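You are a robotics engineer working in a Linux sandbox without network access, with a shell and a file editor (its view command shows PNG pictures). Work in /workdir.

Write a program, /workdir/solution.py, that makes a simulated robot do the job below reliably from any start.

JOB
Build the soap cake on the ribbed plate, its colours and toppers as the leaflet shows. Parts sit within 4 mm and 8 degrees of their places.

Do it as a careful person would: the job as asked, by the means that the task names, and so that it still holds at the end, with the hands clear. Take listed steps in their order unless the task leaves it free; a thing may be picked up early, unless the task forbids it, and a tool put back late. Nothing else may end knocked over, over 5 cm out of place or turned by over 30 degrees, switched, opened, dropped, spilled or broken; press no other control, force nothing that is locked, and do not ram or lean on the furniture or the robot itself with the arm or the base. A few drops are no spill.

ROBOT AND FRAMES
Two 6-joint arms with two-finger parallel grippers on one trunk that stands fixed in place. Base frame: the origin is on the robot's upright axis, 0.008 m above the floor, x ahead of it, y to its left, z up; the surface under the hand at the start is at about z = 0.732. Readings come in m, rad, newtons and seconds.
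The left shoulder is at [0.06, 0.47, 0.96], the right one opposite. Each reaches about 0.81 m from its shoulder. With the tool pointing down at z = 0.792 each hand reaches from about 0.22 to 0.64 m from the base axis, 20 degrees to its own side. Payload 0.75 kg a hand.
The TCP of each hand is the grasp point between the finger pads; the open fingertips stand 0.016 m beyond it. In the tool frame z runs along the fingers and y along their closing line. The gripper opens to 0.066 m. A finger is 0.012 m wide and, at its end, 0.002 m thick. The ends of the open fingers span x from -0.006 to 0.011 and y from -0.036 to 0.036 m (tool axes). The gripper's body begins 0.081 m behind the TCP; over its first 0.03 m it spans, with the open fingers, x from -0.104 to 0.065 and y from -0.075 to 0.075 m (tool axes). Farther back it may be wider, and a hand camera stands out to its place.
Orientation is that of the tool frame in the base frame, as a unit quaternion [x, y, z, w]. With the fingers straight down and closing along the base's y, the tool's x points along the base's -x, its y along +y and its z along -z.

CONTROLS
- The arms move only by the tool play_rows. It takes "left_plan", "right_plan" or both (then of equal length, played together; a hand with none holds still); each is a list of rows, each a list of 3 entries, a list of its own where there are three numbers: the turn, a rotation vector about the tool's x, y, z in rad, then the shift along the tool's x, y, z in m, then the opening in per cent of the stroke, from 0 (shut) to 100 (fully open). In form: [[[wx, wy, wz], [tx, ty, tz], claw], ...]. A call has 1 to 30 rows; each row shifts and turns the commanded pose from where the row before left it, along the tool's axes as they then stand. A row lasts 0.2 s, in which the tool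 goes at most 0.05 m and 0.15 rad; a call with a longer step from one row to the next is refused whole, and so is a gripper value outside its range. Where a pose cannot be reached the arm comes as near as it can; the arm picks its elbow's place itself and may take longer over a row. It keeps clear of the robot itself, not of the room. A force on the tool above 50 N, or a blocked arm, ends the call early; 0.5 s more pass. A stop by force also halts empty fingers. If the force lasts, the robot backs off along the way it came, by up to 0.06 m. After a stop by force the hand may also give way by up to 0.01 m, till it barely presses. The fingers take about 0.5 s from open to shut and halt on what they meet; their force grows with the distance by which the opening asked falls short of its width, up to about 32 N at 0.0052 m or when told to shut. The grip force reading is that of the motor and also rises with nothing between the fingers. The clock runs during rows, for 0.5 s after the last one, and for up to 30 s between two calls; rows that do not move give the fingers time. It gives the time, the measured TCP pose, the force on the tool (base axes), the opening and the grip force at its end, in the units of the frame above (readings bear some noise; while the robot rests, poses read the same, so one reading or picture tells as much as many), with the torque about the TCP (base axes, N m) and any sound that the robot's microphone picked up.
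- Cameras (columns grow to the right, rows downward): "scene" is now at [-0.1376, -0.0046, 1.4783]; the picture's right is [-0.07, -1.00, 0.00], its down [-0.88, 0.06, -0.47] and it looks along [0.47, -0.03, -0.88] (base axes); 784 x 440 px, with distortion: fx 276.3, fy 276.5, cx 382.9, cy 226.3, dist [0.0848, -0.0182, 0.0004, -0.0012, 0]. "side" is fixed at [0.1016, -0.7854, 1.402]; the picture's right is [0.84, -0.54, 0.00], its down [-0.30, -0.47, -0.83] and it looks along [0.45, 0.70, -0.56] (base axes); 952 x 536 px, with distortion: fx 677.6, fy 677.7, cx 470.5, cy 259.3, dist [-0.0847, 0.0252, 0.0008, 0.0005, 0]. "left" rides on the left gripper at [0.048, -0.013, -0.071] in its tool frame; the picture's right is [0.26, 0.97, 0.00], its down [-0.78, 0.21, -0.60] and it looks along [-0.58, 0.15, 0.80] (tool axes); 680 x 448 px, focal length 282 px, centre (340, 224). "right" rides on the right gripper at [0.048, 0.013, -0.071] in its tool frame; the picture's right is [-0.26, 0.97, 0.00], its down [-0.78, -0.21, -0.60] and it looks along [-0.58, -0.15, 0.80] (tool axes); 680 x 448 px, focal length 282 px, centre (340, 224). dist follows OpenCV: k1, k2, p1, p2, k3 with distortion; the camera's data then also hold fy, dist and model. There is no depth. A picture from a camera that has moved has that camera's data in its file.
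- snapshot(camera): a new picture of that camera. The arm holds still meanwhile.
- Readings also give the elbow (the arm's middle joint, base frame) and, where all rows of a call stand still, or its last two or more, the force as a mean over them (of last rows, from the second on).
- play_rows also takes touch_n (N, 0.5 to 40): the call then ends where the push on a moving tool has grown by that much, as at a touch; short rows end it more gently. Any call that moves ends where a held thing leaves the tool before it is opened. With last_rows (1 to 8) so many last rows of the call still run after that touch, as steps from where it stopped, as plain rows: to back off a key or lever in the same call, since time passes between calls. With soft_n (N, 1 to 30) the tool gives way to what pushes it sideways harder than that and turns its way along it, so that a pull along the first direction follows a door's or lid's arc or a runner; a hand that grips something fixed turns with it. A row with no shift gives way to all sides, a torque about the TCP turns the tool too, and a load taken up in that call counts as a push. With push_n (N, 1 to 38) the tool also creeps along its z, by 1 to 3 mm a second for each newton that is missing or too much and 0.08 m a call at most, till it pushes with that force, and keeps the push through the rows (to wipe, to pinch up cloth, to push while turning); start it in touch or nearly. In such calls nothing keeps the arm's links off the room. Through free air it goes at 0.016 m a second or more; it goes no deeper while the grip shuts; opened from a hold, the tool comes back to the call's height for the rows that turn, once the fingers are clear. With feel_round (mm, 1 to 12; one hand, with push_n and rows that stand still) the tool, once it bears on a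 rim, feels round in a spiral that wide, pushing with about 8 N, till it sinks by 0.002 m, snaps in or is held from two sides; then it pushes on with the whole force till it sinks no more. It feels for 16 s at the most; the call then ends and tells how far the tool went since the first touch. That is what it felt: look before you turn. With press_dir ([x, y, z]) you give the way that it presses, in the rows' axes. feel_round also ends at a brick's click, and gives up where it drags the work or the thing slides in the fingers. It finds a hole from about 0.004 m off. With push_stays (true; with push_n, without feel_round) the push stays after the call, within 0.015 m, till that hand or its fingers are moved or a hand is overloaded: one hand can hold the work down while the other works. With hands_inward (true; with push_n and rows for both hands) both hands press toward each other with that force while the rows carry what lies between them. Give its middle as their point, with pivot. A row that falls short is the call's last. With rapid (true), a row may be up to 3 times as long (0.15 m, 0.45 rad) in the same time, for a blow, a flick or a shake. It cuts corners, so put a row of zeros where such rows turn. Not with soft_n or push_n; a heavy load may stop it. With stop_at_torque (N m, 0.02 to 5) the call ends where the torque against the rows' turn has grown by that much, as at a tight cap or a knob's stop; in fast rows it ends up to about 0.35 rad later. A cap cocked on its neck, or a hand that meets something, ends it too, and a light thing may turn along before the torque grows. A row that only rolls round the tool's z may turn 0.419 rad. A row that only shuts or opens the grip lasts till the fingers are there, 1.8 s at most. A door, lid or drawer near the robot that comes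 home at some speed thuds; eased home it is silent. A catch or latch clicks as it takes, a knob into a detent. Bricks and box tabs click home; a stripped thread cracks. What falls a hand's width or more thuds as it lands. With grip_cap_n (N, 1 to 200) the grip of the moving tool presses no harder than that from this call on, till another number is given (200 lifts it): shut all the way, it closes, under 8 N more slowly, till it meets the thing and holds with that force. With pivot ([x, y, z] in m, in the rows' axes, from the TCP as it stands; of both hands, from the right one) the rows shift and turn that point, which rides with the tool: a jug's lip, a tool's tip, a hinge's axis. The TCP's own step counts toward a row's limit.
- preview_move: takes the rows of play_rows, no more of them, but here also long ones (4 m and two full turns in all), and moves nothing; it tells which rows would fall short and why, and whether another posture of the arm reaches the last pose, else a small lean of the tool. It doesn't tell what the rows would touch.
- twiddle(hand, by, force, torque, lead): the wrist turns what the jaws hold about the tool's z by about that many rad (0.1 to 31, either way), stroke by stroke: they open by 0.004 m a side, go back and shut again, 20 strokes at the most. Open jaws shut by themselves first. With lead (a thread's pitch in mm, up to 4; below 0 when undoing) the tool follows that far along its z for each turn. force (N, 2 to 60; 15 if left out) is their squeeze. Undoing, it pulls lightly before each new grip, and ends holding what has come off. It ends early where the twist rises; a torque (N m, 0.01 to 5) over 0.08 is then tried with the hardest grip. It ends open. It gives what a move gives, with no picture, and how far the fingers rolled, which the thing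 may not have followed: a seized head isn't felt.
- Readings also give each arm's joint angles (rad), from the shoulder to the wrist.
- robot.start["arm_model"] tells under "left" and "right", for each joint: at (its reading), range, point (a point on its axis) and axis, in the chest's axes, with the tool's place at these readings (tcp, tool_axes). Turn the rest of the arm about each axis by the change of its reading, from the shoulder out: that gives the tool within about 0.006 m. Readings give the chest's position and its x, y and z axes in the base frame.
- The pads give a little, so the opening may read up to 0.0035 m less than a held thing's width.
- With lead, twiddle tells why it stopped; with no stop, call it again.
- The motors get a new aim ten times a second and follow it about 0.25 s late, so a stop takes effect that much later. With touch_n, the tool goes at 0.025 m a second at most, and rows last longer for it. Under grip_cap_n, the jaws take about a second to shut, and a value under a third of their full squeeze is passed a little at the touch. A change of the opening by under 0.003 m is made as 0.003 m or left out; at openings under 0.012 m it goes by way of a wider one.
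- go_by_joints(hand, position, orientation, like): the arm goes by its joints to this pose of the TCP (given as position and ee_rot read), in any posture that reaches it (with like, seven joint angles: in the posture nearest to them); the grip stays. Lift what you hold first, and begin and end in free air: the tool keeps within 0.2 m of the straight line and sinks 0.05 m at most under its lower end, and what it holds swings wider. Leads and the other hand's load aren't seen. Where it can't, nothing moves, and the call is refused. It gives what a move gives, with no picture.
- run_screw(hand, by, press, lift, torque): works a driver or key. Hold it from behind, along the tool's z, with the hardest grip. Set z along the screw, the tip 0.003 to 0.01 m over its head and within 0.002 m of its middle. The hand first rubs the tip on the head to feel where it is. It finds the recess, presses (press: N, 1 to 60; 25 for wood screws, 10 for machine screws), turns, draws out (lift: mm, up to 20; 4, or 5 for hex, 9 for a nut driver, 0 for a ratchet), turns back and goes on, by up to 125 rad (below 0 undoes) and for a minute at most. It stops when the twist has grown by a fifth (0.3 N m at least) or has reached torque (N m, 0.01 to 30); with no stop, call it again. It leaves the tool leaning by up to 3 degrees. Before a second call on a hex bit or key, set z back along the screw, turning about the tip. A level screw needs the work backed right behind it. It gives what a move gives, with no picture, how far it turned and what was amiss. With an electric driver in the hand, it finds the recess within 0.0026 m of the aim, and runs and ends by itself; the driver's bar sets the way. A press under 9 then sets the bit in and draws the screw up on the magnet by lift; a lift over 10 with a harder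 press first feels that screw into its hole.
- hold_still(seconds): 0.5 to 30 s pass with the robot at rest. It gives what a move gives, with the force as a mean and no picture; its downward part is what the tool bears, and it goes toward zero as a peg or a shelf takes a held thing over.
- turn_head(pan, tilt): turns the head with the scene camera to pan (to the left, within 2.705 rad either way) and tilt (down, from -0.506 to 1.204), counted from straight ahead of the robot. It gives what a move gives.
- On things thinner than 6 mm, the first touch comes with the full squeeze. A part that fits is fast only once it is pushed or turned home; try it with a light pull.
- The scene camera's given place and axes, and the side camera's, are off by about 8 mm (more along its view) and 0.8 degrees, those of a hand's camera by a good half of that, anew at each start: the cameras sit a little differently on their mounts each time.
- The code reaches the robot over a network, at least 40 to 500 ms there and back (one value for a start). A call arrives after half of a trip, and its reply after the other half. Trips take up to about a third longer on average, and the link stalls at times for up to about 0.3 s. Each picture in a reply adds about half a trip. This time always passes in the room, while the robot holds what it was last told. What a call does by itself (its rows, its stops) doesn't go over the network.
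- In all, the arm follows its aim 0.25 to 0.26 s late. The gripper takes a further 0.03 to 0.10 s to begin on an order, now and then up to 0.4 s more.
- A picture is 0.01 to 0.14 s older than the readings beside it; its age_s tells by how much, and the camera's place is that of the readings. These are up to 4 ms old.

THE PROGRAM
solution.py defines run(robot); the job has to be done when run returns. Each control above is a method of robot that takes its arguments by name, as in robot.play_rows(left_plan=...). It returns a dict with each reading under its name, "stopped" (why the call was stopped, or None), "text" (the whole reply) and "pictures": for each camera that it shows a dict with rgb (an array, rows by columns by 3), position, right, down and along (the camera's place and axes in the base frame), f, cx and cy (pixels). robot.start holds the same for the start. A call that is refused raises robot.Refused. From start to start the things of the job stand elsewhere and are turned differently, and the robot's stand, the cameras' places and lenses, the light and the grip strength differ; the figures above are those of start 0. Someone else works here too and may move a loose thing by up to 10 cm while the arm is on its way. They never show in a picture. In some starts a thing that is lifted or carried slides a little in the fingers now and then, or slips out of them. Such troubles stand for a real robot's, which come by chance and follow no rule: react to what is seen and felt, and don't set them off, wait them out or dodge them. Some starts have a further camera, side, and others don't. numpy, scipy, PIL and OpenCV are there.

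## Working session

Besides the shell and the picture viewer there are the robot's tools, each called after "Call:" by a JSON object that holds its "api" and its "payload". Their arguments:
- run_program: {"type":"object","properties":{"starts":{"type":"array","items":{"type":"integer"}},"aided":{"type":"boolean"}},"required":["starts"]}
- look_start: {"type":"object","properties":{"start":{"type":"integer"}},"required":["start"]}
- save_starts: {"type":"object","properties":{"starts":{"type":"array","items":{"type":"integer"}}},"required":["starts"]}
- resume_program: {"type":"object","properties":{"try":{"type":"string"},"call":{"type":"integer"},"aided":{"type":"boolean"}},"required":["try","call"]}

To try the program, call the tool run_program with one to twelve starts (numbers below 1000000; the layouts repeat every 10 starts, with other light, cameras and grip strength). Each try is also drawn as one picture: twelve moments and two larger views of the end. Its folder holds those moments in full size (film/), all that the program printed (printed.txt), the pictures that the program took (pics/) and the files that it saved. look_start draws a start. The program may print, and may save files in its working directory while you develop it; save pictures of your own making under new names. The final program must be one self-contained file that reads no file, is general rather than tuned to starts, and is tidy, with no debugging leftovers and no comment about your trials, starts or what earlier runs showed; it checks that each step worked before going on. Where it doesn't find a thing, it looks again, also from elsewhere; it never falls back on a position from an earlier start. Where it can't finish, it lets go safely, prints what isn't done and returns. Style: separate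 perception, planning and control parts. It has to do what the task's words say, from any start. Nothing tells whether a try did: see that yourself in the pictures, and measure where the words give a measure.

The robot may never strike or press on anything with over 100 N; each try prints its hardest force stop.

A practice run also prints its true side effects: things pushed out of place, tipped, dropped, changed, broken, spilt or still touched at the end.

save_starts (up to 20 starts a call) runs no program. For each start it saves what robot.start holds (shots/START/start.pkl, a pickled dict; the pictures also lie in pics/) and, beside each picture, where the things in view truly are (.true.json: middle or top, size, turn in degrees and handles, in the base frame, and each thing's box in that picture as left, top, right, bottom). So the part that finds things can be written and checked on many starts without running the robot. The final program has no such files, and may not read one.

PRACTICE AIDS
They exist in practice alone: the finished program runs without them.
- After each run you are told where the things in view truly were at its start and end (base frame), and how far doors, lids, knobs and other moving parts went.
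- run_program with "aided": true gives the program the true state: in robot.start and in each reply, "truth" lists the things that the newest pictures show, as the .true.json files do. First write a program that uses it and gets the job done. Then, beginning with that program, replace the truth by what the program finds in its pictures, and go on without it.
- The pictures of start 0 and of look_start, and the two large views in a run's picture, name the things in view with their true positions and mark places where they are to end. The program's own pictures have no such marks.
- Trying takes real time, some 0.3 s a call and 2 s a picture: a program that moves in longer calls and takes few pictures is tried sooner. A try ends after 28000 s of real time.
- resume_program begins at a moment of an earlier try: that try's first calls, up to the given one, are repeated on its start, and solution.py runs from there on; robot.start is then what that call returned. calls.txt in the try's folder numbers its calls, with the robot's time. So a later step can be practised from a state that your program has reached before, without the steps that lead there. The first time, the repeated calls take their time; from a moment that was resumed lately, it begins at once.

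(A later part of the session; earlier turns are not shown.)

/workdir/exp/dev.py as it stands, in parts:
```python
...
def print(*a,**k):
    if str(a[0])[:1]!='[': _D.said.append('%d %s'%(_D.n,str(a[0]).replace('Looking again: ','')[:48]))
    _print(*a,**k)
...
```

View /workdir/view/inc3.png

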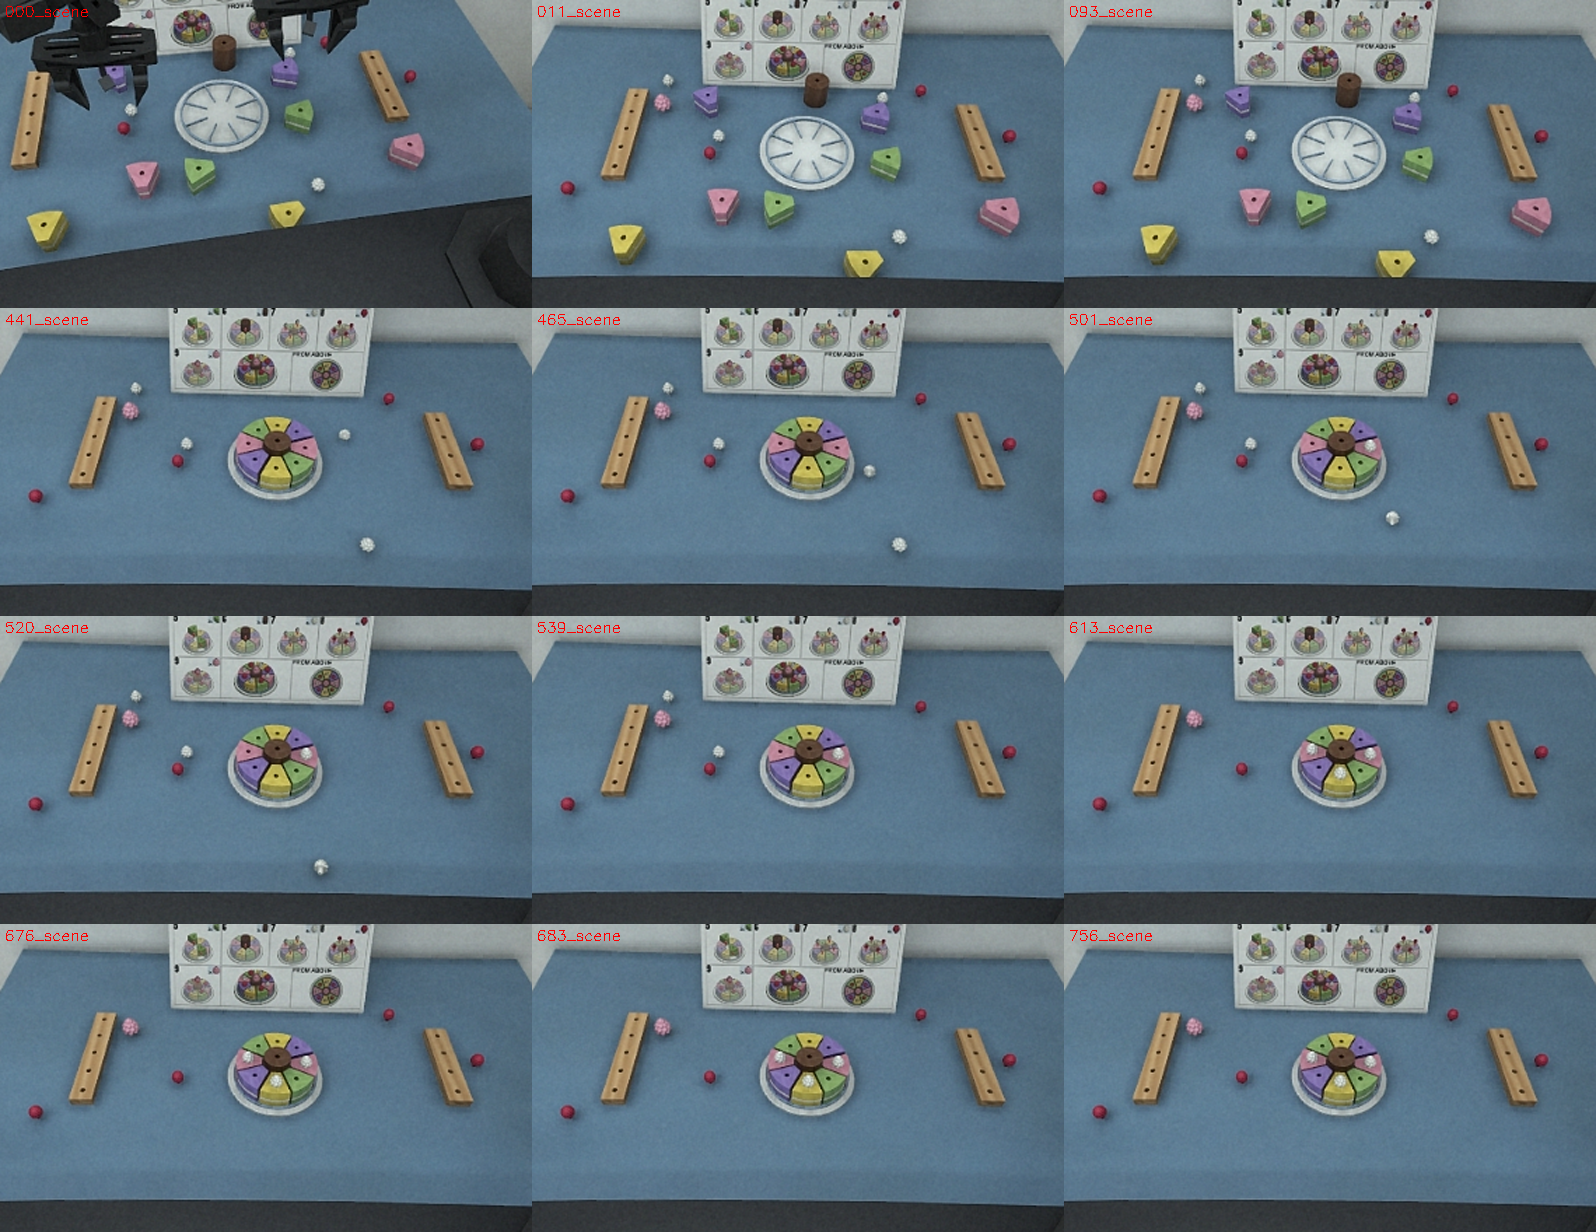

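```bash
cd /workdir && awk '$1>=425 && $1<=542 && ($4 ~ /snapshot/)' runs/024_start17783/calls.txt | cut -c1-40 | tr '\n' ';'; python3 - <<'E'
import glob,cv2,numpy as np
def num(f): return int(f.split('/')[-1].split('_')[0])
T={int(l.split()[0]):l.split()[1] for l in open('runs/024_start17783/calls.txt') if l.split()[0].isdigit()}
F=[f for f in sorted(glob.glob('runs/024_start17783/pics/*.png'),key=num) if 425<=num(f)<=540 and 'scene' not in f]
t=[]
for f in F[:30]:
    c=cv2.resize(cv2.imread(f)[::-1,::-1],(340,224)); cv2.putText(c,f.split("/")[-1][:-4]+' '+T.get(num(f),''),(4,16),0,.5,(0,0,255),1); t.append(c)
while len(t)%5: t.append(t[0]*0)
cv2.imwrite('view/inc4.png',np.vstack([np.hstack(t[i:i+5]) for i in range(0,len(t),5)])); print(len(F))
E
```

```text
428 1149.8 s snapshot;430 1156.5 s snapshot;433 1160.7 s snapshot;437 1170.7 s snapshot;440 1176.5 s snapshot;443 1188.7 s snapshot;445 1200.2 s snapshot;450 1216.7 s snapshot;453 1235.0 s snapshot;456 1247.9 s snapshot;458 1255.8 s snapshot;461 1270.5 s snapshot;463 1276.5 s snapshot;468 1295.9 s snapshot;471 1313.9 s snapshot;476 1338.3 s snapshot;481 1363.6 s snapshot;486 1381.2 s snapshot;489 1397.7 s snapshot;491 1405.9 s snapshot;493 1409.6 s snapshot;495 1413.2 s snapshot;500 1421.8 s snapshot;502 1426.2 s snapshot;505 1430.7 s snapshot;510 1441.0 s snapshot;513 1446.8 s snapshot;518 1470.4 s snapshot;523 1495.2 s snapshot;526 1500.1 s snapshot;528 1503.7 s snapshot;533 1512.3 s snapshot;535 1518.9 s snapshot;541 1527.8 s snapshot;29
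```

View /workdir/view/inc4.png

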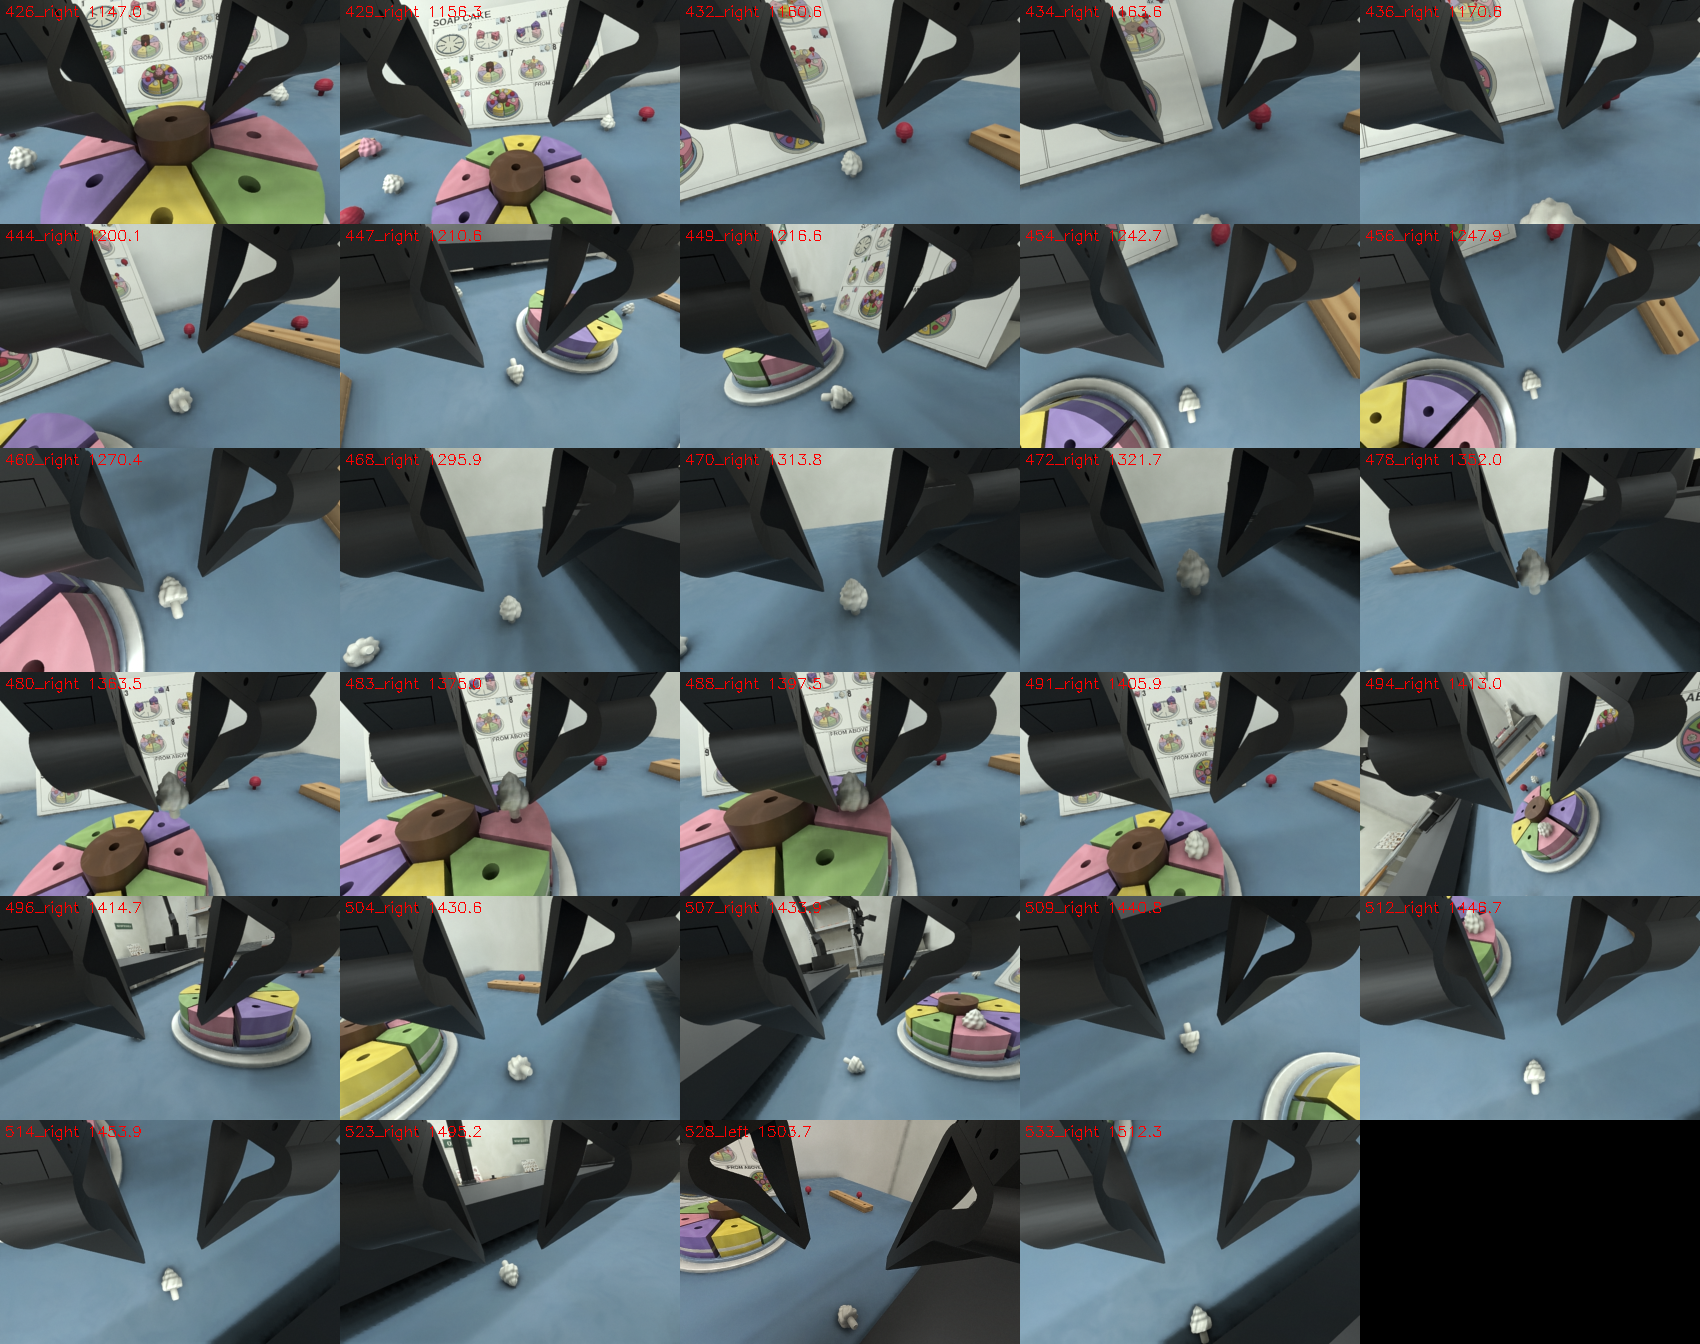

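```bash
cd /workdir && cat src/50_planning.py
```

```text
# =============================================================================
# Planning: places, grasps and clearances
# =============================================================================

RELAY_COST = 6.0        # of setting a part down on the way and taking it anew


def socket_depth(place, world):
    """How far a part goes down from where it could first catch on an edge."""
    depths = {"wedge": PLATE["rim"] - PLATE["floor"], "core": WEDGE["height"]}
    return depths.get(place.name, PEG["height"]) * world.scale * MM


@cache
def hand_points():
    """Points on the shut hand, the way each moves as it opens, and the room each should have."""
    def grid(*spans):
        return np.array(list(product(*(np.linspace(*span) for span in spans)))) * MM

    blade, root = finger_solids(0)[:2]
    up = np.r_[np.linspace(0, 0.45, 10), 0.6, 0.8][:, None, None]
    finger = np.vstack([*(blade.corners[:4] * (1 - up) + blade.corners[4:] * up), root.corners,
                        grid((-10, 10, 2), (40, 40, 1), (-40, -40, 1))])
    body = np.vstack([grid((40, 68, 3), (-28, 28, 4), (-90, -60, 2)),         # camera
                      grid((-25, 25, 3), (-75, 75, 7), (-68, -68, 1)),        # rail
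                      grid((-110, -45, 4), (-25, 25, 3), (-76, -76, 1)),      # bracket
                      grid((-110, -110, 1), (-25, 25, 2), (-135, -105, 2)),
                      *(ring(6) * 0.045 + z * Z for z in (-0.14, -0.2))])     # wrist
    points = np.vstack([finger, finger * [1, -1, 1], body])
    opens = np.outer(np.repeat([0.5, -0.5, 0], [len(finger), len(finger), len(body)]), Y)
    return points, opens, np.interp(PAD[2] - points[:, 2], [0.015, 0.075], [0.5 * MM, 6 * MM])


def gaps(points, things, level):
    """Distance of points from the table and from things, as far as that is small."""
    flat = points.reshape(-1, 3)
    gap = np.minimum(flat[:, 2] - level, 0.03)
    for thing in [*things, PLATFORM]:
        corners = thing.corners
        near = np.flatnonzero(flat[:, 2] < corners[:, 2].max() + 0.03)
        near = near[((flat[near] > corners.min(0) - 0.03) & (flat[near] < corners.max(0) + 0.03)).all(1)]
        gap[near] = np.minimum(gap[near], thing.distance(flat[near]))
    return gap.reshape(points.shape[:-1])


def spare_room(tools, openings, things, level, load=()):
    """For each tool pose, the hand's least distance from anything, beyond what it needs."""
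    points, opens, needed = hand_points()
    points = points + opens * np.reshape(openings, (-1, 1, 1))
    turned, places = np.swapaxes(tools[:, :3, :3], 1, 2), tools[:, None, :3, 3]
    room = (gaps(points @ turned + places, things, level) - needed).min(1)
    return np.minimum(room, gaps(load @ turned + places, things, level).min(1)) if len(load) else room


def room_over_table(tools, openings, level):
    points, opens, needed = hand_points()
    heights = tools[:, 2, :3] @ points.T + np.outer(tools[:, 2, 1] * openings, opens[:, 1])
    return (heights - needed).min(1) + tools[:, 2, 3] - level


def tightness(room):
    """The cost of having little room to spare."""
    return np.where(room < -2 * MM, np.inf, 2 * (1 - room / (5 * MM)).clip(0) ** 2 + 8 * (room < 0))


def posture_cost(q):
    """How awkward postures are; infinite for those that the arm cannot take."""
    shoulder, elbow, forearm, wrist, roll = np.moveaxis(q[..., 1:], -1, 0)
    cost = ((0.8 - elbow).clip(0) / 0.3) ** 2 + ((0.55 - wrist).clip(0) / 0.2) ** 2
    cost += 0.15 * forearm ** 2 + 0.05 * roll ** 2 + ((wrist - 1.7).clip(0) / 0.3) ** 2
    folded = (wrist > 1.55) & (np.abs(roll) > 2.2)
    cost += ((shoulder - 1.13).clip(0) / 0.04) ** 2
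    margin = np.array([0.06, 0, 0.06, 0.06, 0.04, 0.06])
    within = ((q > JOINT_MIN + margin) & (q < JOINT_MAX - margin)).all(-1)
    return np.where(within & ~folded, cost, np.inf)


@dataclass(eq=False)
class Grasp:
    pose: np.ndarray        # of the tool, in the part's frame
    width: float
    family: tuple           # grasps of one family differ only by their lean
    lean: int               # degrees from the part's axis; positive puts the camera low
    skew: int               # degrees by which the part tips as the closing fingers square it
    cost: float

    @property
    def doubtful(self):
        return self.cost > 30


def make_grasp(family, tip, bearing, width, lean, cost, skew=0, beyond=0):
    pose = about(tip, turn(2, bearing) @ turn(0, skew * DEG)) @ tool_pose(tip, 0, lean * DEG)
    return Grasp(pose @ shift(beyond * Z), width, (family, bearing), lean, skew, cost)


def topper_grasps(shape, size):
    """Across the widest part of the head; at the end of the arm's reach, just short of that."""
    radius, height = max(HEADS[shape.name])
    tip, radius = (19 if shape.name == "berry" else height) * size * Z, radius * size
    for lean in (*range(-170, 181, 10), 45, 54):
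        yield make_grasp("full", tip, 0, 2 * radius, lean, 0, beyond=3 * MM)
    for lean, (short, cost) in product((45, 48, 51, 54, 56), ((-0.08, 10), (0.1, 40), (0.25, 60))):
        yield make_grasp(f"{short} short", tip, 0, 2 * radius * (1 - short ** 2 / 3), lean, cost,
                         beyond=-short * radius)


def core_grasps(shape, size):
    for lean in range(-170, 181, 10):
        tip = shape.centre + (shape.height / 2 - 9 * MM) * np.cos(lean * DEG) * Z
        yield make_grasp("full", tip, 0, 2 * CORE["radius"] * size, lean, lean_cost(lean))


def wedge_grasps(shape, size):
    """Between two points of the wedge's plan: end to end is best, the others give a longer reach."""
    inner, outer = (np.array([WEDGE["inner"], WEDGE["outer"]]) - WEDGE["hole_at"])[:, None] * size * X
    widest = shape.corners[shape.corners[:, 1].argsort()[[0, -1]]] * [1, 1, 0]
    chords = [("full", inner, outer, 0), ("corners", *widest, 12)]
    for face in shape.undersides[2:4]:
        far = shape.corners[np.argmin(shape.corners @ face)] * [1, 1, 0]
        chords.append(("side", far, far + face * np.ptp(shape.corners @ face), 1.5))
    for (name, one, other, cost), way, lean in product(chords, (1, -1), range(-170, 181, 10)):
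        bearing, width = heading(other - one) + way * np.pi / 2, length(other - one)
        heights = {name: shape.height / 2 + 7 * size * np.cos(lean * DEG)}
        if abs(lean) <= 50:
            heights[f"high {name}"] = shape.height - 9 * MM
        for family, height in heights.items():
            for skew in range(-15, 16, 5) if family == "full" and abs(lean) <= 30 else (0,):
                yield make_grasp(family, (one + other) / 2 + height * Z, bearing, width, lean,
                                 cost + lean_cost(lean) + (skew / 4) ** 2 + (family != name), skew)
    for way, lean in product((1, -1), range(-170, 181, 10)):    # top to bottom, if it lies on its side
        grasp = make_grasp(f"faces {way}", shape.centre + 6 * MM * X, 0, shape.height, lean, 4)
        yield replace(grasp, pose=about(shape.centre, turn(0, way * np.pi / 2)) @ grasp.pose)


def lean_cost(lean):
    return (np.sin((lean - 10) * DEG) / 0.6) ** 2


def grasps_of(shape, scale):
    maker = {"wedge": wedge_grasps, "core": core_grasps}.get(shape.name, topper_grasps)
    return list(maker(shape, scale * MM))


def squared(grasps):
    """For each grasp, the number of the one without skew that it becomes."""
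    numbers = {(grasp.family, grasp.lean): n for n, grasp in enumerate(grasps) if not grasp.skew}
    return np.array([numbers[grasp.family, grasp.lean] if grasp.skew else n
                     for n, grasp in enumerate(grasps)])


def adopt_grasp(grasps, shape, in_hand):
    """The grasp most like the way a part sits in the hand; it is made to match if it is far off."""
    axes = slice(0, 3) if shape.period else slice(2, 3)
    unlike = [np.linalg.norm(grasp.pose[axes, :3] - in_hand[:3, axes].T) + abs(grasp.skew)
              + 10 * length(inv(grasp.pose)[:3, 3] - in_hand[:3, 3]) for grasp in grasps]
    number = np.argmin(unlike)
    if unlike[number] > 0.15:
        slip = inv(grasps[number].pose @ in_hand)
        for grasp in compress(grasps, squared(grasps) == number):
            grasp.pose = slip @ grasp.pose
    return number


def holding(shape, pose, in_hand, like):
    """The tool pose, as much like another as it can be, that holds a shape in a pose."""
    return least_move(shape, like @ in_hand, pose) @ like


def opening_for(width, taking):
    return np.minimum(width + (18 if taking else 8) * MM, STROKE)


# =============================================================================
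# Planning: which hand takes a part how, and where it sets it down
# =============================================================================

@dataclass
class Stand:
    """A hand at a part, to take it or to set it down."""
    side: str
    grasp: Grasp
    tool: np.ndarray
    q: np.ndarray
    cost: float


class Stands:
    """All the ways in which either hand can hold a part that is in one of some poses."""

    def __init__(self, models, shape, grasps, poses, level, taking):
        spins = turn(2, np.arange(0, 1 if shape.period else 360, 5 if len(poses) == 1 else 15) * DEG)
        holds = spins[:, None] @ np.array([grasp.pose for grasp in grasps])
        slopes = np.einsum("pi,sgij->psgj", poses[:, 2, :3], holds[..., :3, 1:3])
        flattest = -0.3 if shape.name in HEADS and not taking else -0.55
        pose, spin, grasp = np.nonzero((slopes[..., 1] < flattest) & (np.abs(slopes[..., 0]) < 0.4))
        tools = poses[pose] @ holds[spin, grasp]
        q = np.array([model.postures(tools) for model in models])
        cost = posture_cost(q) + np.array([each.cost for each in grasps])[grasp] / 2
        cost += (0.8 + tools[:, 2, 2]).clip(0) * 8 + 10 * tools[:, 2, 1] ** 2
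        self.arm, kept = np.nonzero(np.isfinite(cost))
        self.pose, self.grasp, self.tool = pose[kept], grasp[kept], tools[kept]
        self.q, self.effort = q[self.arm, kept], cost[self.arm, kept]
        self.hold = self.arm * len(grasps) + squared(grasps)[self.grasp]
        self.opening = opening_for(np.array([each.width for each in grasps]), taking)[self.grasp]
        self.cost = self.effort + tightness(room_over_table(self.tool, self.opening, level))
        self.unchecked = np.isfinite(self.cost)

    def check(self, chosen, things, level):
        """Count in the things round the chosen ones; tells whether that was still to do."""
        chosen = np.flatnonzero(chosen & self.unchecked)
        room = spare_room(self.tool[chosen], self.opening[chosen], things, level)
        self.cost[chosen] = self.effort[chosen] + tightness(room)
        self.unchecked[chosen] = False
        return len(chosen) > 0


def least(count, index, values):
    result = np.full(count, np.inf)
    np.minimum.at(result, index, values)
    return result


class Transfer:
    """The cheapest chain of grasps that brings a part to its seat, by way of the table if need be.

    With no seat, the part is only to be put aside on a roomy spot.
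    """

    def __init__(self, models, world, thing, seat, shunned=(), in_hand=None):
        self.models, self.world, self.thing, self.shunned = models, world, thing, shunned
        self.others, self.aside = world.others(thing), seat is None
        self.grasps = grasps_of(thing.shape, world.scale)
        self.held = None if in_hand is None else adopt_grasp(self.grasps, thing.shape, in_hand)
        self.holds = len(models) * len(self.grasps)
        self.leans = np.array([grasp.lean for grasp in self.grasps])
        self.goal = self.stands(np.zeros((0, 4, 4)) if self.aside else seat[None], taking=False)
        self.goal.check(True, self.others, world.level)
        if thing.shape.name in HEADS:       # the camera has to look in under the head at the peg
            self.goal.cost += (30 - self.leans[self.goal.grasp]).clip(0) * 0.2
            self.tipping, self.slanting = self.misfits({}), self.misfits({10: 2})
        else:
            self.tipping, self.slanting = self.misfits({10: 2.5, 20: 5}), self.misfits({})
        self.finish = (least(self.holds, self.goal.hold, self.goal.cost) + self.slanting).min(1)

    def misfits(self, costs):
        """Cost of holding a part one way and letting it go as if held so many degrees otherwise."""
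        families = [grasp.family for grasp in self.grasps]
        family = np.array([families.index(each) for each in families])
        apart = np.abs(wrap(self.leans - self.leans[:, None], 360))
        table = np.select([apart == angle for angle in (0, *costs)], [0, *costs.values()], np.inf)
        alike = np.kron(np.eye(len(self.models)), family == family[:, None]) > 0
        return np.where(alike, np.tile(table, (len(self.models),) * 2), np.inf)

    def stands(self, poses, taking):
        stands = Stands(self.models, self.thing.shape, self.grasps, poses, self.world.level, taking)
        for side, q in self.shunned:
            same_arm = stands.arm == [model.side for model in self.models].index(side)
            alike = same_arm & (np.abs(stands.q - q).max(1, initial=0) < 0.15)
            stands.effort[alike] += 3
            stands.cost[alike] += 3
        return stands

    @cached_property
    def relay_poses(self):
        """Ways to lie on free spots of the table, and what speaks against each."""
        world, shape = self.world, self.thing.shape
        spots = world.table_spots(0.02)
        reach = np.array([length((spots - model.shoulder)[:, :2]) for model in self.models])
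        room = np.min([other.distance(spots + 8 * MM * Z) for other in [*self.others, PLATFORM]], 0)
        cost = ((shape.radius + (0.1 if self.aside else 0.04) - room).clip(0) / 0.025) ** 2
        cost += 2 * length(spots - self.thing.centre) + 2 * length(spots - world.plate.centre)
        cost[(room < 0.9 * shape.radius + 0.006) | (reach.min(0) > 0.66)] = np.inf
        rank = cost + 8 * (reach.max(0) - 0.6).clip(0, 0.15)
        rests = np.concatenate(shape.rests(16))
        tilts = (tilt_of(rests) / DEG).round()
        unsteady = np.array([tilt and LYING.get(shape.name, {}).get(tilt, 1) for tilt in tilts])
        poses, costs = [np.zeros((0, 4, 4))], [[]]
        while len(poses) <= 14 and np.isfinite(rank.min()):
            best = rank.argmin()
            poses.append(shift(spots[best]) @ rests)
            costs.append(cost[best] + unsteady)
            rank[length(spots - spots[best]) < 0.07] = np.inf
        return np.concatenate(poses), np.concatenate(costs)

    @cached_property
    def relay(self):
        return self.stands(self.relay_poses[0], taking=True)

    def chain(self, first):
        """The best hold to begin with, given what each costs; its total; the first relay stand."""
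        direct = first + self.finish
        if direct.min() <= first.min() + RELAY_COST + 2:
            return direct.argmin(), direct.min(), None
        relay, spot_costs = self.relay, self.relay_poses[1]
        while True:
            holding, layers = self.finish, []
            for _ in range(3):
                lying = least(len(spot_costs), relay.pose, relay.cost + holding[relay.hold])
                if self.aside:
                    lying[:] = 0
                putting = relay.cost + (lying + spot_costs)[relay.pose] + RELAY_COST
                layers.append((holding, putting))
                holding = np.minimum(holding, (least(self.holds, relay.hold, putting)
                                               + self.tipping).min(1))
            total, start = (first + holding).min(), (first + holding).argmin()
            hold, stops = start, []
            for fewer, putting in reversed(layers):
                if holding[hold] < fewer[hold]:
                    stops.append((putting + self.tipping[hold, relay.hold]).argmin())
                    there = relay.pose == relay.pose[stops[-1]]
                    hold = relay.hold[there][(relay.cost + fewer[relay.hold])[there].argmin()]
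                holding = fewer
            if not relay.check(np.isin(relay.pose, relay.pose[stops]), self.others, self.world.level):
                return start, total, stops[0] if stops else None

    def stand(self, stands, index, hold, cost):
        return Stand(self.models[stands.arm[index]].side, self.grasps[hold % len(self.grasps)],
                     stands.tool[index], stands.q[index], cost)

    def ways_to_take(self, thing):
        start = self.stands(thing.pose[None], taking=True)
        start.check(True, self.world.others(thing), self.world.level)
        return start, least(self.holds, start.hold, start.cost)

    def take(self):
        """How to take the part from where it lies; None if no chain leads on from there."""
        start, costs = self.ways_to_take(self.thing)
        hold, total, _ = self.chain(costs)
        if np.isinf(total):
            return None
        return self.stand(start, np.where(start.hold == hold, start.cost, np.inf).argmin(), hold, total)

    def put(self, side):
        """Where to take the held part next, and whether that is its seat."""
        first = np.full(self.holds, np.inf)
        arm = [model.side for model in self.models].index(side)
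        first[arm * len(self.grasps) + self.held] = 0
        hold, total, stop = self.chain(first)
        if np.isinf(total):
            return None, False
        if stop is not None:
            return self.stand(self.relay, stop, hold, total), False
        index = (self.goal.cost + self.slanting[hold, self.goal.hold]).argmin()
        return self.stand(self.goal, index, hold, total), True


def taking_cost(models, world, part):
    grasps = grasps_of(part.shape, world.scale)
    stands = Stands(models, part.shape, grasps, part.pose[None], world.level, taking=True)
    stands.check(stands.cost < 15, [thing for thing in world.things if thing.kind != part.kind
                                    or thing in world.cake], world.level)
    return stands.cost.min(initial=30)


def stages(world, steps):
    """The table as it is, and as it will be after each of the steps that are still to do."""
    yield world
    for step in steps:
        added = {place: Thing(world.shapes[place.name], place.colour, world.seat(place))
                 for place in step if place not in world.built}
        if added:
            world = copy(world)
            world.built = {**world.built, **added}
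            world.loose = [thing for thing in world.loose if thing.kind != step[0].kind]
            yield world


def parts_to_rescue(models, world, steps):
    """The parts for later steps that the growing cake may cut off, and that are best fetched now."""
    tables = list(stages(world, steps))
    for part in tables[1].loose:
        turn_over = next((n for n, table in enumerate(tables) if part not in table.loose), 0)
        away = min((part.centre - model.shoulder for model in models), key=length) * [1, 1, 0]
        if turn_over and length(away) > 0.64:
            unsure = part.seen_from > 0.3
            probe = replace(part, pose=shift(unit(away) * (0.015 if unsure else 0.003)) @ part.pose)
            last = taking_cost(models, tables[turn_over], probe)
            if last > 9:
                now, *later = (taking_cost(models, table, probe) for table in tables[:turn_over])
                if unsure or now < min(last - 5, *later) + 0.5:
                    yield part


def release_pose(place, world):
    """Where a part is let go: toppers drop the last bit, so the fingers stay off the cake."""
    return world.seat(place) @ shift((3 * MM if place.name in HEADS else 0) * Z)


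def entering(place, world, slant, height):
    """The pose of a part on its way into its place, clear of the core or of its hole's rim."""
    lip = socket_depth(place, world)
    if place.name == "wedge":
        aside = np.interp(height + 2 * slant[2, 3], [0, lip], [1.5 * MM, 0.4 * MM]) * X
    else:
        aside = slant[:3, 2] * [1, 1, 0] * min(height - lip, 0) / 2
    return world.seat(place) @ shift(aside + height * Z) @ slant


def pair_up(models, world, parts, places):
    """Parts with places, in the pairing that needs the fewest relays, the hardest place first."""
    parts = list(filter(world.on_cake, parts)) or parts
    transfers = [Transfer(models, world, parts[0], release_pose(place, world)) for place in places]
    takes = [transfers[0].ways_to_take(part)[1] for part in parts]
    costs = np.array([[min((take + transfer.finish).min(), 3 * RELAY_COST)
                       for transfer in transfers] for take in takes])
    pairs = sorted(zip(*linear_sum_assignment(costs)), key=lambda pair: -transfers[pair[1]].finish.min())
    return [(parts[i], places[j]) for i, j in pairs]


# =============================================================================
# Planning: making room
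# =============================================================================

SHOVE = 0.022           # how far one stroke of the fingertips moves a thing


def things_in_the_way(models, world, part, place):
    """The loose things without which a part could be brought to its place; racks only if need be."""
    for staying in (RACKS, []):
        bare = copy(world)
        bare.loose = [thing for thing in world.loose if thing is part or thing.shape.name in staying]
        transfer = Transfer(models, bare, part, release_pose(place, world))
        take = transfer.take()
        if take and not (take.grasp.doubtful and staying):
            tools = np.array([take.tool, transfer.goal.tool[transfer.goal.cost.argmin()]])
            openings = [opening_for(take.grasp.width, taking) for taking in (True, False)]
            return [thing for thing in world.loose
                    if thing not in bare.loose and spare_room(tools, openings, [thing], 0).min() < 0]
    return []


def stretch(models, point):
    """How far the nearer arm has to reach out for a point."""
    return min(length((point - model.shoulder)[:2]) for model in models)


def strokes_on_part(models, world, part):
    """Start, end and cost of fingertip strokes that push a part to where a hand gets at it better."""
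    others, (low, high) = [*world.others(part), PLATFORM], np.percentile(part.corners[:, 2], [0, 100])
    for way, height in product(ring(16), ((low + high) / 2, high - 5 * MM)):
        swept = part.corners + np.outer([0.4, 0.8, 1.2], SHOVE * way)[:, None] + 2 * MM * Z
        goal = part.centre + SHOVE * way
        reach, room = stretch(models, goal), min(0.07, *(other.distance(goal) for other in others))
        if gaps(swept, others, world.level).min() > -2 * MM and reach < max(stretch(models, part.centre), 0.7):
            cost = 100 * length(goal - 0.4 * X) + 300 * (max(reach, 0.64) - room) + 40 * height
            line = np.r_[part.centre[:2], height] - np.linspace(part.shape.radius * way, 0, 20)
            back = line[part.distance(line).clip(2 * MM).argmin()]
            for run_up in (0, 0.008, 0.016, 0.026):
                yield back - run_up * way, back + SHOVE * way, cost


def strokes_on_rack(models, world, rack, part):
    """The same for strokes that nudge the end of a rack aside, so that a hand gets at a part."""
    half_length, half_width, _ = rack.shape.corners.max(0)
    end = np.clip(carry(inv(rack.pose), part.centre)[0], -half_length, half_length) * rack.pose[:3, 0]
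    for way, distance in product((rack.pose[:3, 1], -rack.pose[:3, 1]), (SHOVE, 1.6 * SHOVE)):
        nudged, after = replace(rack, pose=shift(distance * way) @ rack.pose), copy(world)
        after.loose = [nudged if thing is rack else thing for thing in world.loose]
        cost = taking_cost(models, after, part) - 10 * distance
        if cost < 14.5 and all(nudged.distance(other.corners).min() > 0 for other in world.others(rack)):
            for share in (0.85, 0.6, 0.35):
                back = rack.centre + share * end - half_width * way
                yield back - 0.012 * way, back + (0.5 + share / 2) * distance * way, cost - 3 * share


def strokes_on_plate(models, world, place):
    """The same for strokes that draw the plate by its rim, so that a place comes nearer."""
    for slot in set(range(8)) - {filled.slot for filled in world.built}:
        way = world.plate.pose[:3, :3] @ ring(8)[slot]
        rim = world.plate.pose[:3, 3] + (PLATE["rim_in"] * way + (PLATE["floor"] + 2) * Z) * world.scale * MM
        cost = 300 * stretch(models, world.seat(place)[:3, 3] + SHOVE * way)
        yield rim - 0.012 * way, rim + (SHOVE - 0.005) * way, cost


def best_shove(models, world, moved, strokes):
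    """The arm, its posture and the tool's first and last pose for the best of some strokes."""
    best, best_cost = None, np.inf
    ends, costs = np.swapaxes([stroke[:2] for stroke in strokes], 0, 1), [stroke[2] for stroke in strokes]
    staying = [thing for thing in world.things if thing not in moved]
    for model, aside, lean, roll in product(models, (0, -40, 40), (0, 20, 40, 50), (0, -90, 90)):
        bearing = heading(moved[0].centre - model.shoulder) + aside * DEG
        tools = tool_pose(ends, bearing, lean * DEG, roll * DEG)
        q = model.postures(tools)
        room = np.minimum(spare_room(tools[0], 0, world.things, world.level),
                          spare_room(tools[1], 0, staying, world.level))
        cost = costs + posture_cost(q).max(0) + np.where(room < -MM, np.inf, (1 - room / 0.003).clip(0))
        if cost.min() < best_cost:
            best, best_cost = (model.side, q[0, cost.argmin()], *tools[:, cost.argmin()]), cost.min()
    return best


# =============================================================================
# Planning: viewpoints and routes
# =============================================================================

def backed(tool, distance):
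    """A tool pose drawn back and up, so that its camera still sees where it was."""
    return shift(distance * unit(Z - tool[:3, 2])) @ tool


def lookout(model, world, stand, part, opening):
    """A posture drawn back from a grasp, with room for the hand and a full view of the part."""
    def worth(q):
        camera = Camera(model.camera(q))
        room = spare_room(model.tool(q)[None], opening, world.things, world.level)[0]
        return min(room, 0.015) / 0.01 + camera.frames(camera.project(part.corners), 25).mean()

    tools = [shift(up * MM * Z) @ stand.tool @ shift((aside * X - back * Z) * MM)
             for aside in (0, 20, 40) for up, back in ((5, 70), (20, 60), (40, 40), (70, 20))]
    return max((model.solve(tool, stand.q) for tool in tools), key=worth)


def viewpoints(model, world, targets, distances, rng, leans=(0, 45)):
    """Safe postures, chosen by chance, from which the hand's camera looks at one of the targets."""
    count = 1500
    tools = tool_pose(PAD, rng.uniform(-np.pi, np.pi, count), rng.uniform(*leans, count) * DEG,
                      rng.normal(0, 1.2, count))
    rays = unit(np.outer(rng.uniform(-0.35, -0.2, count), X) + 0.15 * model.outward * Y + Z)
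    aims = tools @ shift(model.mount[:3, 3] + rays * rng.uniform(*distances, (count, 1)))
    tools = shift(rng.choice(targets, count) - aims[:, :3, 3]) @ tools
    q = model.postures(tools)
    easy = np.flatnonzero(posture_cost(q) < 1)[:300]
    return q[easy[spare_room(tools[easy], STROKE, world.things, world.level + 0.075) > 0.02]]


def varied_viewpoints(model, world, count, rng):
    """Postures that look at the plate and differ as much as they can, in a short tour."""
    q = viewpoints(model, world, [world.plate.centre], (0.21, 0.36), rng)
    chosen = [q[0]] if len(q) else []
    while 0 < len(chosen) < count:
        apart = length((q[:, None] - chosen) * [4, 3, 3, 1.5, 2, 1]).min(1)
        chosen.append(q[apart.argmax()])
    return sorted(chosen, key=lambda posture: posture[5] + posture[3])


def best_viewpoint(models, world, points, within, rng, weights=1.0, leans=(0, 45), earlier=None):
    """The arm and posture that see the most of some points from near, and across an earlier view."""
    best, best_worth = None, 0
    for model in models:
        for q in viewpoints(model, world, points, (0.6 * within, 0.9 * within), rng, leans)[:40]:
            camera = Camera(model.camera(q), fingers=Thing(OPEN_FINGERS, "white", model.tool(q)))
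            seen = length(points - camera.eye) < within
            seen[seen] = camera.shows(points[seen], world.things, -MM)
            anew = length(np.cross(unit(points - camera.eye), unit(points - earlier.eye))) if earlier else 1
            worth = (weights * seen * anew).sum() * (1 - 0.1 * posture_cost(q))
            if worth > best_worth:
                best, best_worth = (model.side, q), worth
    return best


def route(model, start, goal, opening, things, level, load=()):
    """Postures from one to another, arching up and drawing in as far as is needed to stay clear."""
    share = np.linspace(0, 1, 25)[:, None]
    bump, tries = np.sin(np.pi * share) ** 0.7, []
    for lift, draw in ((0, 0), (0.05, 0), (0.12, 0), (0.22, 0), (0.15, 0.2), (0.25, 0.45), (0.4, 0.6)):
        path = start + (goal - start) * share + bump * [0, -lift - draw, 1.3 * draw, 0, 0, 0]
        tools = np.array([model.tool(q) for q in path])
        room = spare_room(tools, opening, things, level + 0.04, load)
        short = np.minimum(0.015, np.linspace(room[0], room[-1], len(room))) - room
        stride = np.clip(0.14 // (np.abs(np.diff(path, axis=0)).sum(1).mean() + 1e-6), 1, 4)
        tries.append((short.max(), path[int(stride)::int(stride)]))
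        if short.max() < 2 * MM:
            break
    return min(tries, key=lambda pair: pair[0])[1]
```

```bash
cd /workdir && cat src/30_fitting.py
```

```text
# =============================================================================
# Perception: pictures, and laying shapes on them
# =============================================================================

COLOURS = {  # hue in degrees, and the range of saturation, under white light
    "white": (40, 0, 0.03), "pink": (338, 0.2, 0.33), "red": (350, 0.5, 0.75),
    "purple": (258, 0.22, 0.42), "yellow": (50, 0.4, 0.65), "green": (90, 0.23, 0.42),
    "brown": (18, 0.24, 0.42), "wood": (34, 0.32, 0.45),
}


def tint_of(rgb):
    """Hue and saturation as one complex number."""
    return (rgb @ np.exp(2j * np.pi / 3 * np.arange(3)).astype(np.complex64)) / (rgb.max(-1) + 6)


def unlikeness(tint, hue, least, most):
    aligned = tint * np.complex64(np.exp(-1j * hue * DEG))
    return np.abs(aligned - aligned.real.clip(least, most))


def grown(mask, pixels):
    return cv2.dilate(mask.astype(np.uint8), None, iterations=pixels) > 0


def camera_pose(picture):
    pose = shift(picture["position"])
    axes = np.column_stack([picture["right"], picture["down"], picture["along"]])
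    pose[:3, :3] = Rotation.from_matrix(axes).as_matrix()
    return pose


class Camera:
    """A camera without distortion in a known pose; a hand's camera unless told otherwise."""

    def __init__(self, pose, f=282, centre=(340, 224), size=(680, 448), fingers=None):
        self.pose, self.f, self.centre, self.size = pose, f, np.subtract(centre, 0.5), np.array(size)
        self.fingers = [fingers] if fingers else []

    @property
    def eye(self):
        return self.pose[:3, 3]

    def project(self, points):
        local = (points - self.eye) @ self.pose[:3, :3]
        return local[..., :2] / np.maximum(local[..., 2:], 2 * MM) * self.f + self.centre

    def rays(self, pixels):
        flat = (np.asarray(pixels, float) - self.centre) / self.f
        return flat @ self.pose[:3, :2].T + self.pose[:3, 2]

    def on_level(self, pixels, height):
        rays = self.rays(pixels)
        return self.eye + rays * (height - self.eye[2]) / np.minimum(rays[..., 2:], -1e-3)

    def frames(self, pixels, border=3):
        return ((pixels > border) & (pixels < self.size - 1 - border)).all(-1)

    def shows(self, points, others=(), margin=2 * MM):
        shown = self.frames(self.project(points))
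        for other in [*self.fingers, *others]:
            shown[shown] = ~other.hides(self.eye, points[shown], margin)
        return shown


class View(Camera):
    """A picture, freed of distortion and colour cast."""

    def __init__(self, picture, pose, light=None, fingers=None):
        self.raw = np.asarray(picture["rgb"])
        super().__init__(pose, picture["f"], (picture["cx"], picture["cy"]), self.raw.shape[1::-1],
                         fingers)
        if "dist" in picture:
            lens, plain = (np.array([[self.f, 0, self.centre[0]], [0, fy, self.centre[1]],
                                     [0, 0, 1]]) for fy in (picture["fy"], self.f))
            self.raw = cv2.undistort(self.raw, lens, np.array(picture["dist"]), None, plain)
        if light is not None:
            self.balance(light)

    def balance(self, light):
        """Light is how white things and the table look to this camera."""
        self.light = white, table = np.array(light, np.float32)
        gains = white.max() / white
        self.rgb = cv2.GaussianBlur(np.minimum(self.raw * gains, 255), (0, 0), 0.7)
        tint = tint_of(table * gains)
        self.colours = {**COLOURS, "table": (np.angle(tint) / DEG, abs(tint), 2 * abs(tint))}

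    def raw_at(self, points):
        column, row = self.project(points[self.shows(points, margin=6 * MM)]).round().astype(int).T
        return cv2.blur(self.raw, (3, 3))[row, column].astype(float)

    @cached_property
    def labels(self):
        """Where each colour shows; a pixel between two colours counts for both."""
        tint = tint_of(self.rgb)
        unlike = np.array([unlikeness(tint, *look) for look in self.colours.values()])
        likely = unlike <= unlike.min(0) + 0.04 * (abs(tint) > 0.22)
        level = self.rgb.max(2)
        table = np.median(np.r_[level[likely[-1]], 150])
        clear = (level * (1 + 2 * abs(tint)) > 0.5 * table) & ~self.mask(self.fingers)
        labels = dict(zip(self.colours, likely & clear))
        fringe = grown(labels["table"], 2) & ~labels["table"]       # where blur turns red to pink
        labels["red"] |= grown(labels["red"], 1) & fringe
        return labels

    def sample(self, pixels):
        pixels = pixels.astype(np.float32).reshape(len(pixels), -1, 2)
        return cv2.remap(self.rgb, pixels, None, cv2.INTER_CUBIC, borderMode=cv2.BORDER_REPLICATE)

    def outlines(self, thing):
        return [cv2.convexHull(self.project(carry(thing.pose, solid.corners)).astype(np.float32))
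                for solid in thing.shape.solids]

    def mask(self, things, grow=0):
        mask = np.zeros(self.size[::-1], np.uint8)
        for thing in things:
            if ((thing.corners - self.eye) @ self.pose[:3, 2]).max() > 10 * MM:
                for outline in self.outlines(thing):
                    cv2.fillConvexPoly(mask, outline.round().astype(np.int32), 1)
        return grown(mask, grow)


def measure_light(views, middle, radius):
    """How white things and the table look, from a stretch of table that has the plate in it."""
    spots = np.random.default_rng(0).uniform(-radius, radius, (6000, 3)) * [1, 1, 0] + middle
    seen = np.vstack([view.raw_at(spots) for view in views])
    clipped = seen.max(1) > 242
    if np.count_nonzero(~clipped) < 300:
        raise Trouble("the table is out of view")
    seen, glare = seen[~clipped], min(clipped.mean(), 0.45)
    level, blue = seen.min(1), (seen[:, 2] - seen[:, 0]) / (seen.max(1) + 20)
    table = np.median(seen[np.argsort(blue)[len(blue) // 2:]], axis=0)
    # Under glare only the plate's shaded parts tell, and they are duller than its blue ribs.
    pale = level >= np.interp(0.67 - 0.4 * glare, [0, 1], [table.min(), np.percentile(level, 99)])
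    return np.median(seen[pale & (blue <= np.percentile(blue[pale], 60 - 80 * glare))], axis=0), table


def doubt(tilt, yaw, across, up):
    """Covariance of a pose, from degrees and millimetres."""
    return np.diag(np.r_[np.array([tilt, tilt, yaw]) * DEG, np.array([across, across, up]) * MM]) ** 2


def find_edges(view, pixels, normals, signs, colour, reach):
    """How far along each normal the wanted edge lies, in pixels; NaN where there is none."""
    steps = np.arange(-np.ceil(reach.max()) - 2, np.ceil(reach.max()) + 2.1, 0.5)
    line = view.sample(pixels[:, None] + normals[:, None] * steps[:, None]).clip(0)
    change = line[:, 2:] - line[:, :-2]
    slope = length(change - 0.6 * change.mean(2, keepdims=True))
    before, peak, after = slope[:, 2:-4], slope[:, 3:-3], slope[:, 4:-2]
    look = view.colours[colour]
    like = (1 - unlikeness(tint_of(line), *look) / (0.25 + 0.5 * look[1])).clip(0)
    inner, outer, light = like[:, :-8], like[:, 8:], np.log(line.max(2) + 10)
    paint, darker = (inner - outer - 0.15) * inner, light[:, :-8] - light[:, 8:]
    contrast = np.choose(signs[:, None], [paint, darker - 0.08, (inner + outer > 1.5) * (peak - 2.0),
                                          np.maximum(paint, (abs(darker) - 0.08) * inner ** 2),
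                                          np.maximum(paint, (darker - 0.12) * inner ** 2 / 2)])
    steps = steps[4:-4]
    score = np.sqrt(contrast.clip(0) * peak) * (peak >= before) * (peak > after)
    score *= (1.5 - (steps / reach[:, None]) ** 2) * (np.abs(steps) <= reach[:, None])
    best = np.arange(len(pixels)), score.argmax(1)
    bend = np.minimum(before[best] - 2 * peak[best] + after[best], -1e-6)
    offset = steps[best[1]] + 0.25 * (before[best] - after[best]) / bend
    return np.where(score[best] > 0, offset, np.nan)


def match_edges(view, thing, others, reach):
    """Points on a thing's edges, with their pull on it, their miss and its usual size."""
    edges = thing.shape.edges_from(carry(inv(thing.pose), view.eye))
    points = carry(thing.pose, edges["point"])
    nearer = points + 3 * MM * unit(view.eye - points)
    shown = view.shows(nearer, [other for other in others if other is not thing], 1.0 * MM)
    edges, points = edges[shown], points[shown]
    if not shown.any():
        return points, points, np.zeros(0), np.zeros(0), np.zeros(0)
    pixels = view.project(points)
    along, outward = (view.project(carry(thing.pose, edges["point"] + 1e-4 * unit(edges[way])))
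                      - pixels for way in ("along", "outward"))
    normals = unit(along[:, ::-1] * [1, -1])
    normals *= np.where((normals * outward).sum(1, keepdims=True) < 0, -1, 1)
    zoom = view.f / ((points - view.eye) @ view.pose[:3, 2])
    noise = np.hypot(0.35, edges["rough"] * zoom)
    if thing.shape.name in HEADS and thing.seen_from < 0.3:
        before_wall = unit(points - view.eye)[:, 2] > -0.33
        edges["sign"][before_wall & (thing.colour == "white")] = FAINT
        for other in [*view.fingers, *others]:
            if other.colour == thing.colour and other is not thing:
                edges["sign"][other.hides(view.eye, points + unit(points - view.eye), 0)] = FAINT
    miss = find_edges(view, pixels, normals, edges["sign"], thing.colour, reach + 2 * noise)
    recede = -(normals * (pixels - view.centre)).sum(1) / view.f
    pull = np.column_stack([normals, recede]) @ view.pose[:3, :3].T * zoom[:, None]
    return points, pull, miss, noise, edges["sign"]


@dataclass
class Fit:
    shown: int              # edge points in view
    count: int              # how many of them lie on an edge of the picture
    closeness: float        # their share, weighted by how well they do, to choose between like poses
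    hole: float             # their share for the hole's rim alone; middling if it is out of view
    doubt: np.ndarray

    @property
    def support(self):
        return self.count / self.shown

    @property
    def good(self):
        return self.support > 0.55 and self.count >= 12


def fit(views, things, others, prior, reach=6):
    """Move things, as one body, till their edges lie on those of the pictures."""
    pivot, poses = things[0].centre, [thing.pose for thing in things]
    stiffness, moved = inv(prior), np.zeros(6)
    for reach in np.r_[np.geomspace(reach, 1.5, 3 + int(reach) // 3), 1.5]:
        matches = [match_edges(view, thing, others, reach) for view in views for thing in things]
        points, pull, miss, noise, signs = (np.concatenate(part) for part in zip(*matches))
        rates = np.hstack([np.cross(points - pivot - moved[3:], pull), pull])
        found, miss, step = np.isfinite(miss), np.nan_to_num(miss), np.zeros(6)
        spread = noise if reach < 3.5 else noise.max(initial=0)     # fine detail only counts at the end
        for _ in range(4):
            rest = (miss - rates @ step) / (0.4 * reach + 2 * noise)
            weighted = rates.T * found / (2 * spread * (1 + rest ** 2)) ** 2
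            sureness = weighted @ rates + stiffness
            step = np.linalg.solve(sureness, weighted @ miss - stiffness @ moved)
        moved += step
        for thing, pose in zip(things, poses):
            thing.pose = about(pivot, twist(moved)) @ pose
    close = found * (1 - ((miss - rates @ step) / (0.5 + 2 * noise)) ** 2).clip(0)
    close, rim = close[signs != CREASE], close[signs == SHADE] > 0
    shown = max(len(close), 1)
    return Fit(shown, np.count_nonzero(close), close.sum() / shown,
               rim.mean() if len(rim) > 5 else 0.6, inv(sureness))


def best_fit(views, things, others, guesses, prior, reach, enough=0.55, plenty=0.8):
    """Fit from several guesses, each a move with a weight; tells whether any of them matched."""
    before = best = [thing.pose for thing in things]
    best_worth, matched = 0, False
    for move, weight in guesses:
        for thing, pose in zip(things, before):
            thing.pose = move @ pose
        result = fit(views, things, others, prior, reach)
        worth = weight * result.closeness * result.shown / (result.shown + 15)
        if result.count >= 12 and worth > best_worth:
            best, best_worth, matched = [thing.pose for thing in things], worth, result.support > enough
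            if weight * result.support > plenty:
                break
    for thing, pose in zip(things, best if matched else before):
        thing.pose = pose
    return matched


def slide(view, thing, evidence, reach, halo=5):
    """Where near its place in the picture a thing's silhouette covers the evidence best.

    Evidence is 1 for the thing's colour, -1 for the table and 0 for what tells nothing.
    Colour in a halo round the silhouette, so many 32nds of its size wide, counts against it.
    Gives the pixel of the thing's centre, and a score of at most 1.
    """
    outlines = view.outlines(thing)
    low, high = np.vstack(outlines).min((0, 1)), np.vstack(outlines).max((0, 1))
    zoom = 32 / np.sqrt(np.prod(high - low))
    low, high = low - (halo + 1) / zoom, high + (halo + 1) / zoom
    inside = np.zeros(np.ceil((high - low) * zoom).astype(int)[::-1], np.float32)
    for outline in outlines:
        cv2.fillConvexPoly(inside, ((outline - low) * zoom * 16).astype(np.int32), 1, shift=4)
    around = cv2.dilate(inside, None, iterations=halo) - cv2.dilate(inside, None)
    room = int(reach * zoom) + 1
    crop = np.column_stack([np.eye(2) * zoom, room - low * zoom])
    patch = cv2.warpAffine(evidence, crop, [n + 2 * room for n in inside.shape[::-1]])
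    scores = (cv2.matchTemplate(patch, inside, cv2.TM_CCORR)
              - cv2.matchTemplate(patch.clip(0), around, cv2.TM_CCORR))
    _, score, _, best = cv2.minMaxLoc(scores)
    return view.project(thing.centre) + (np.array(best) - room) / zoom, score / inside.sum()
```

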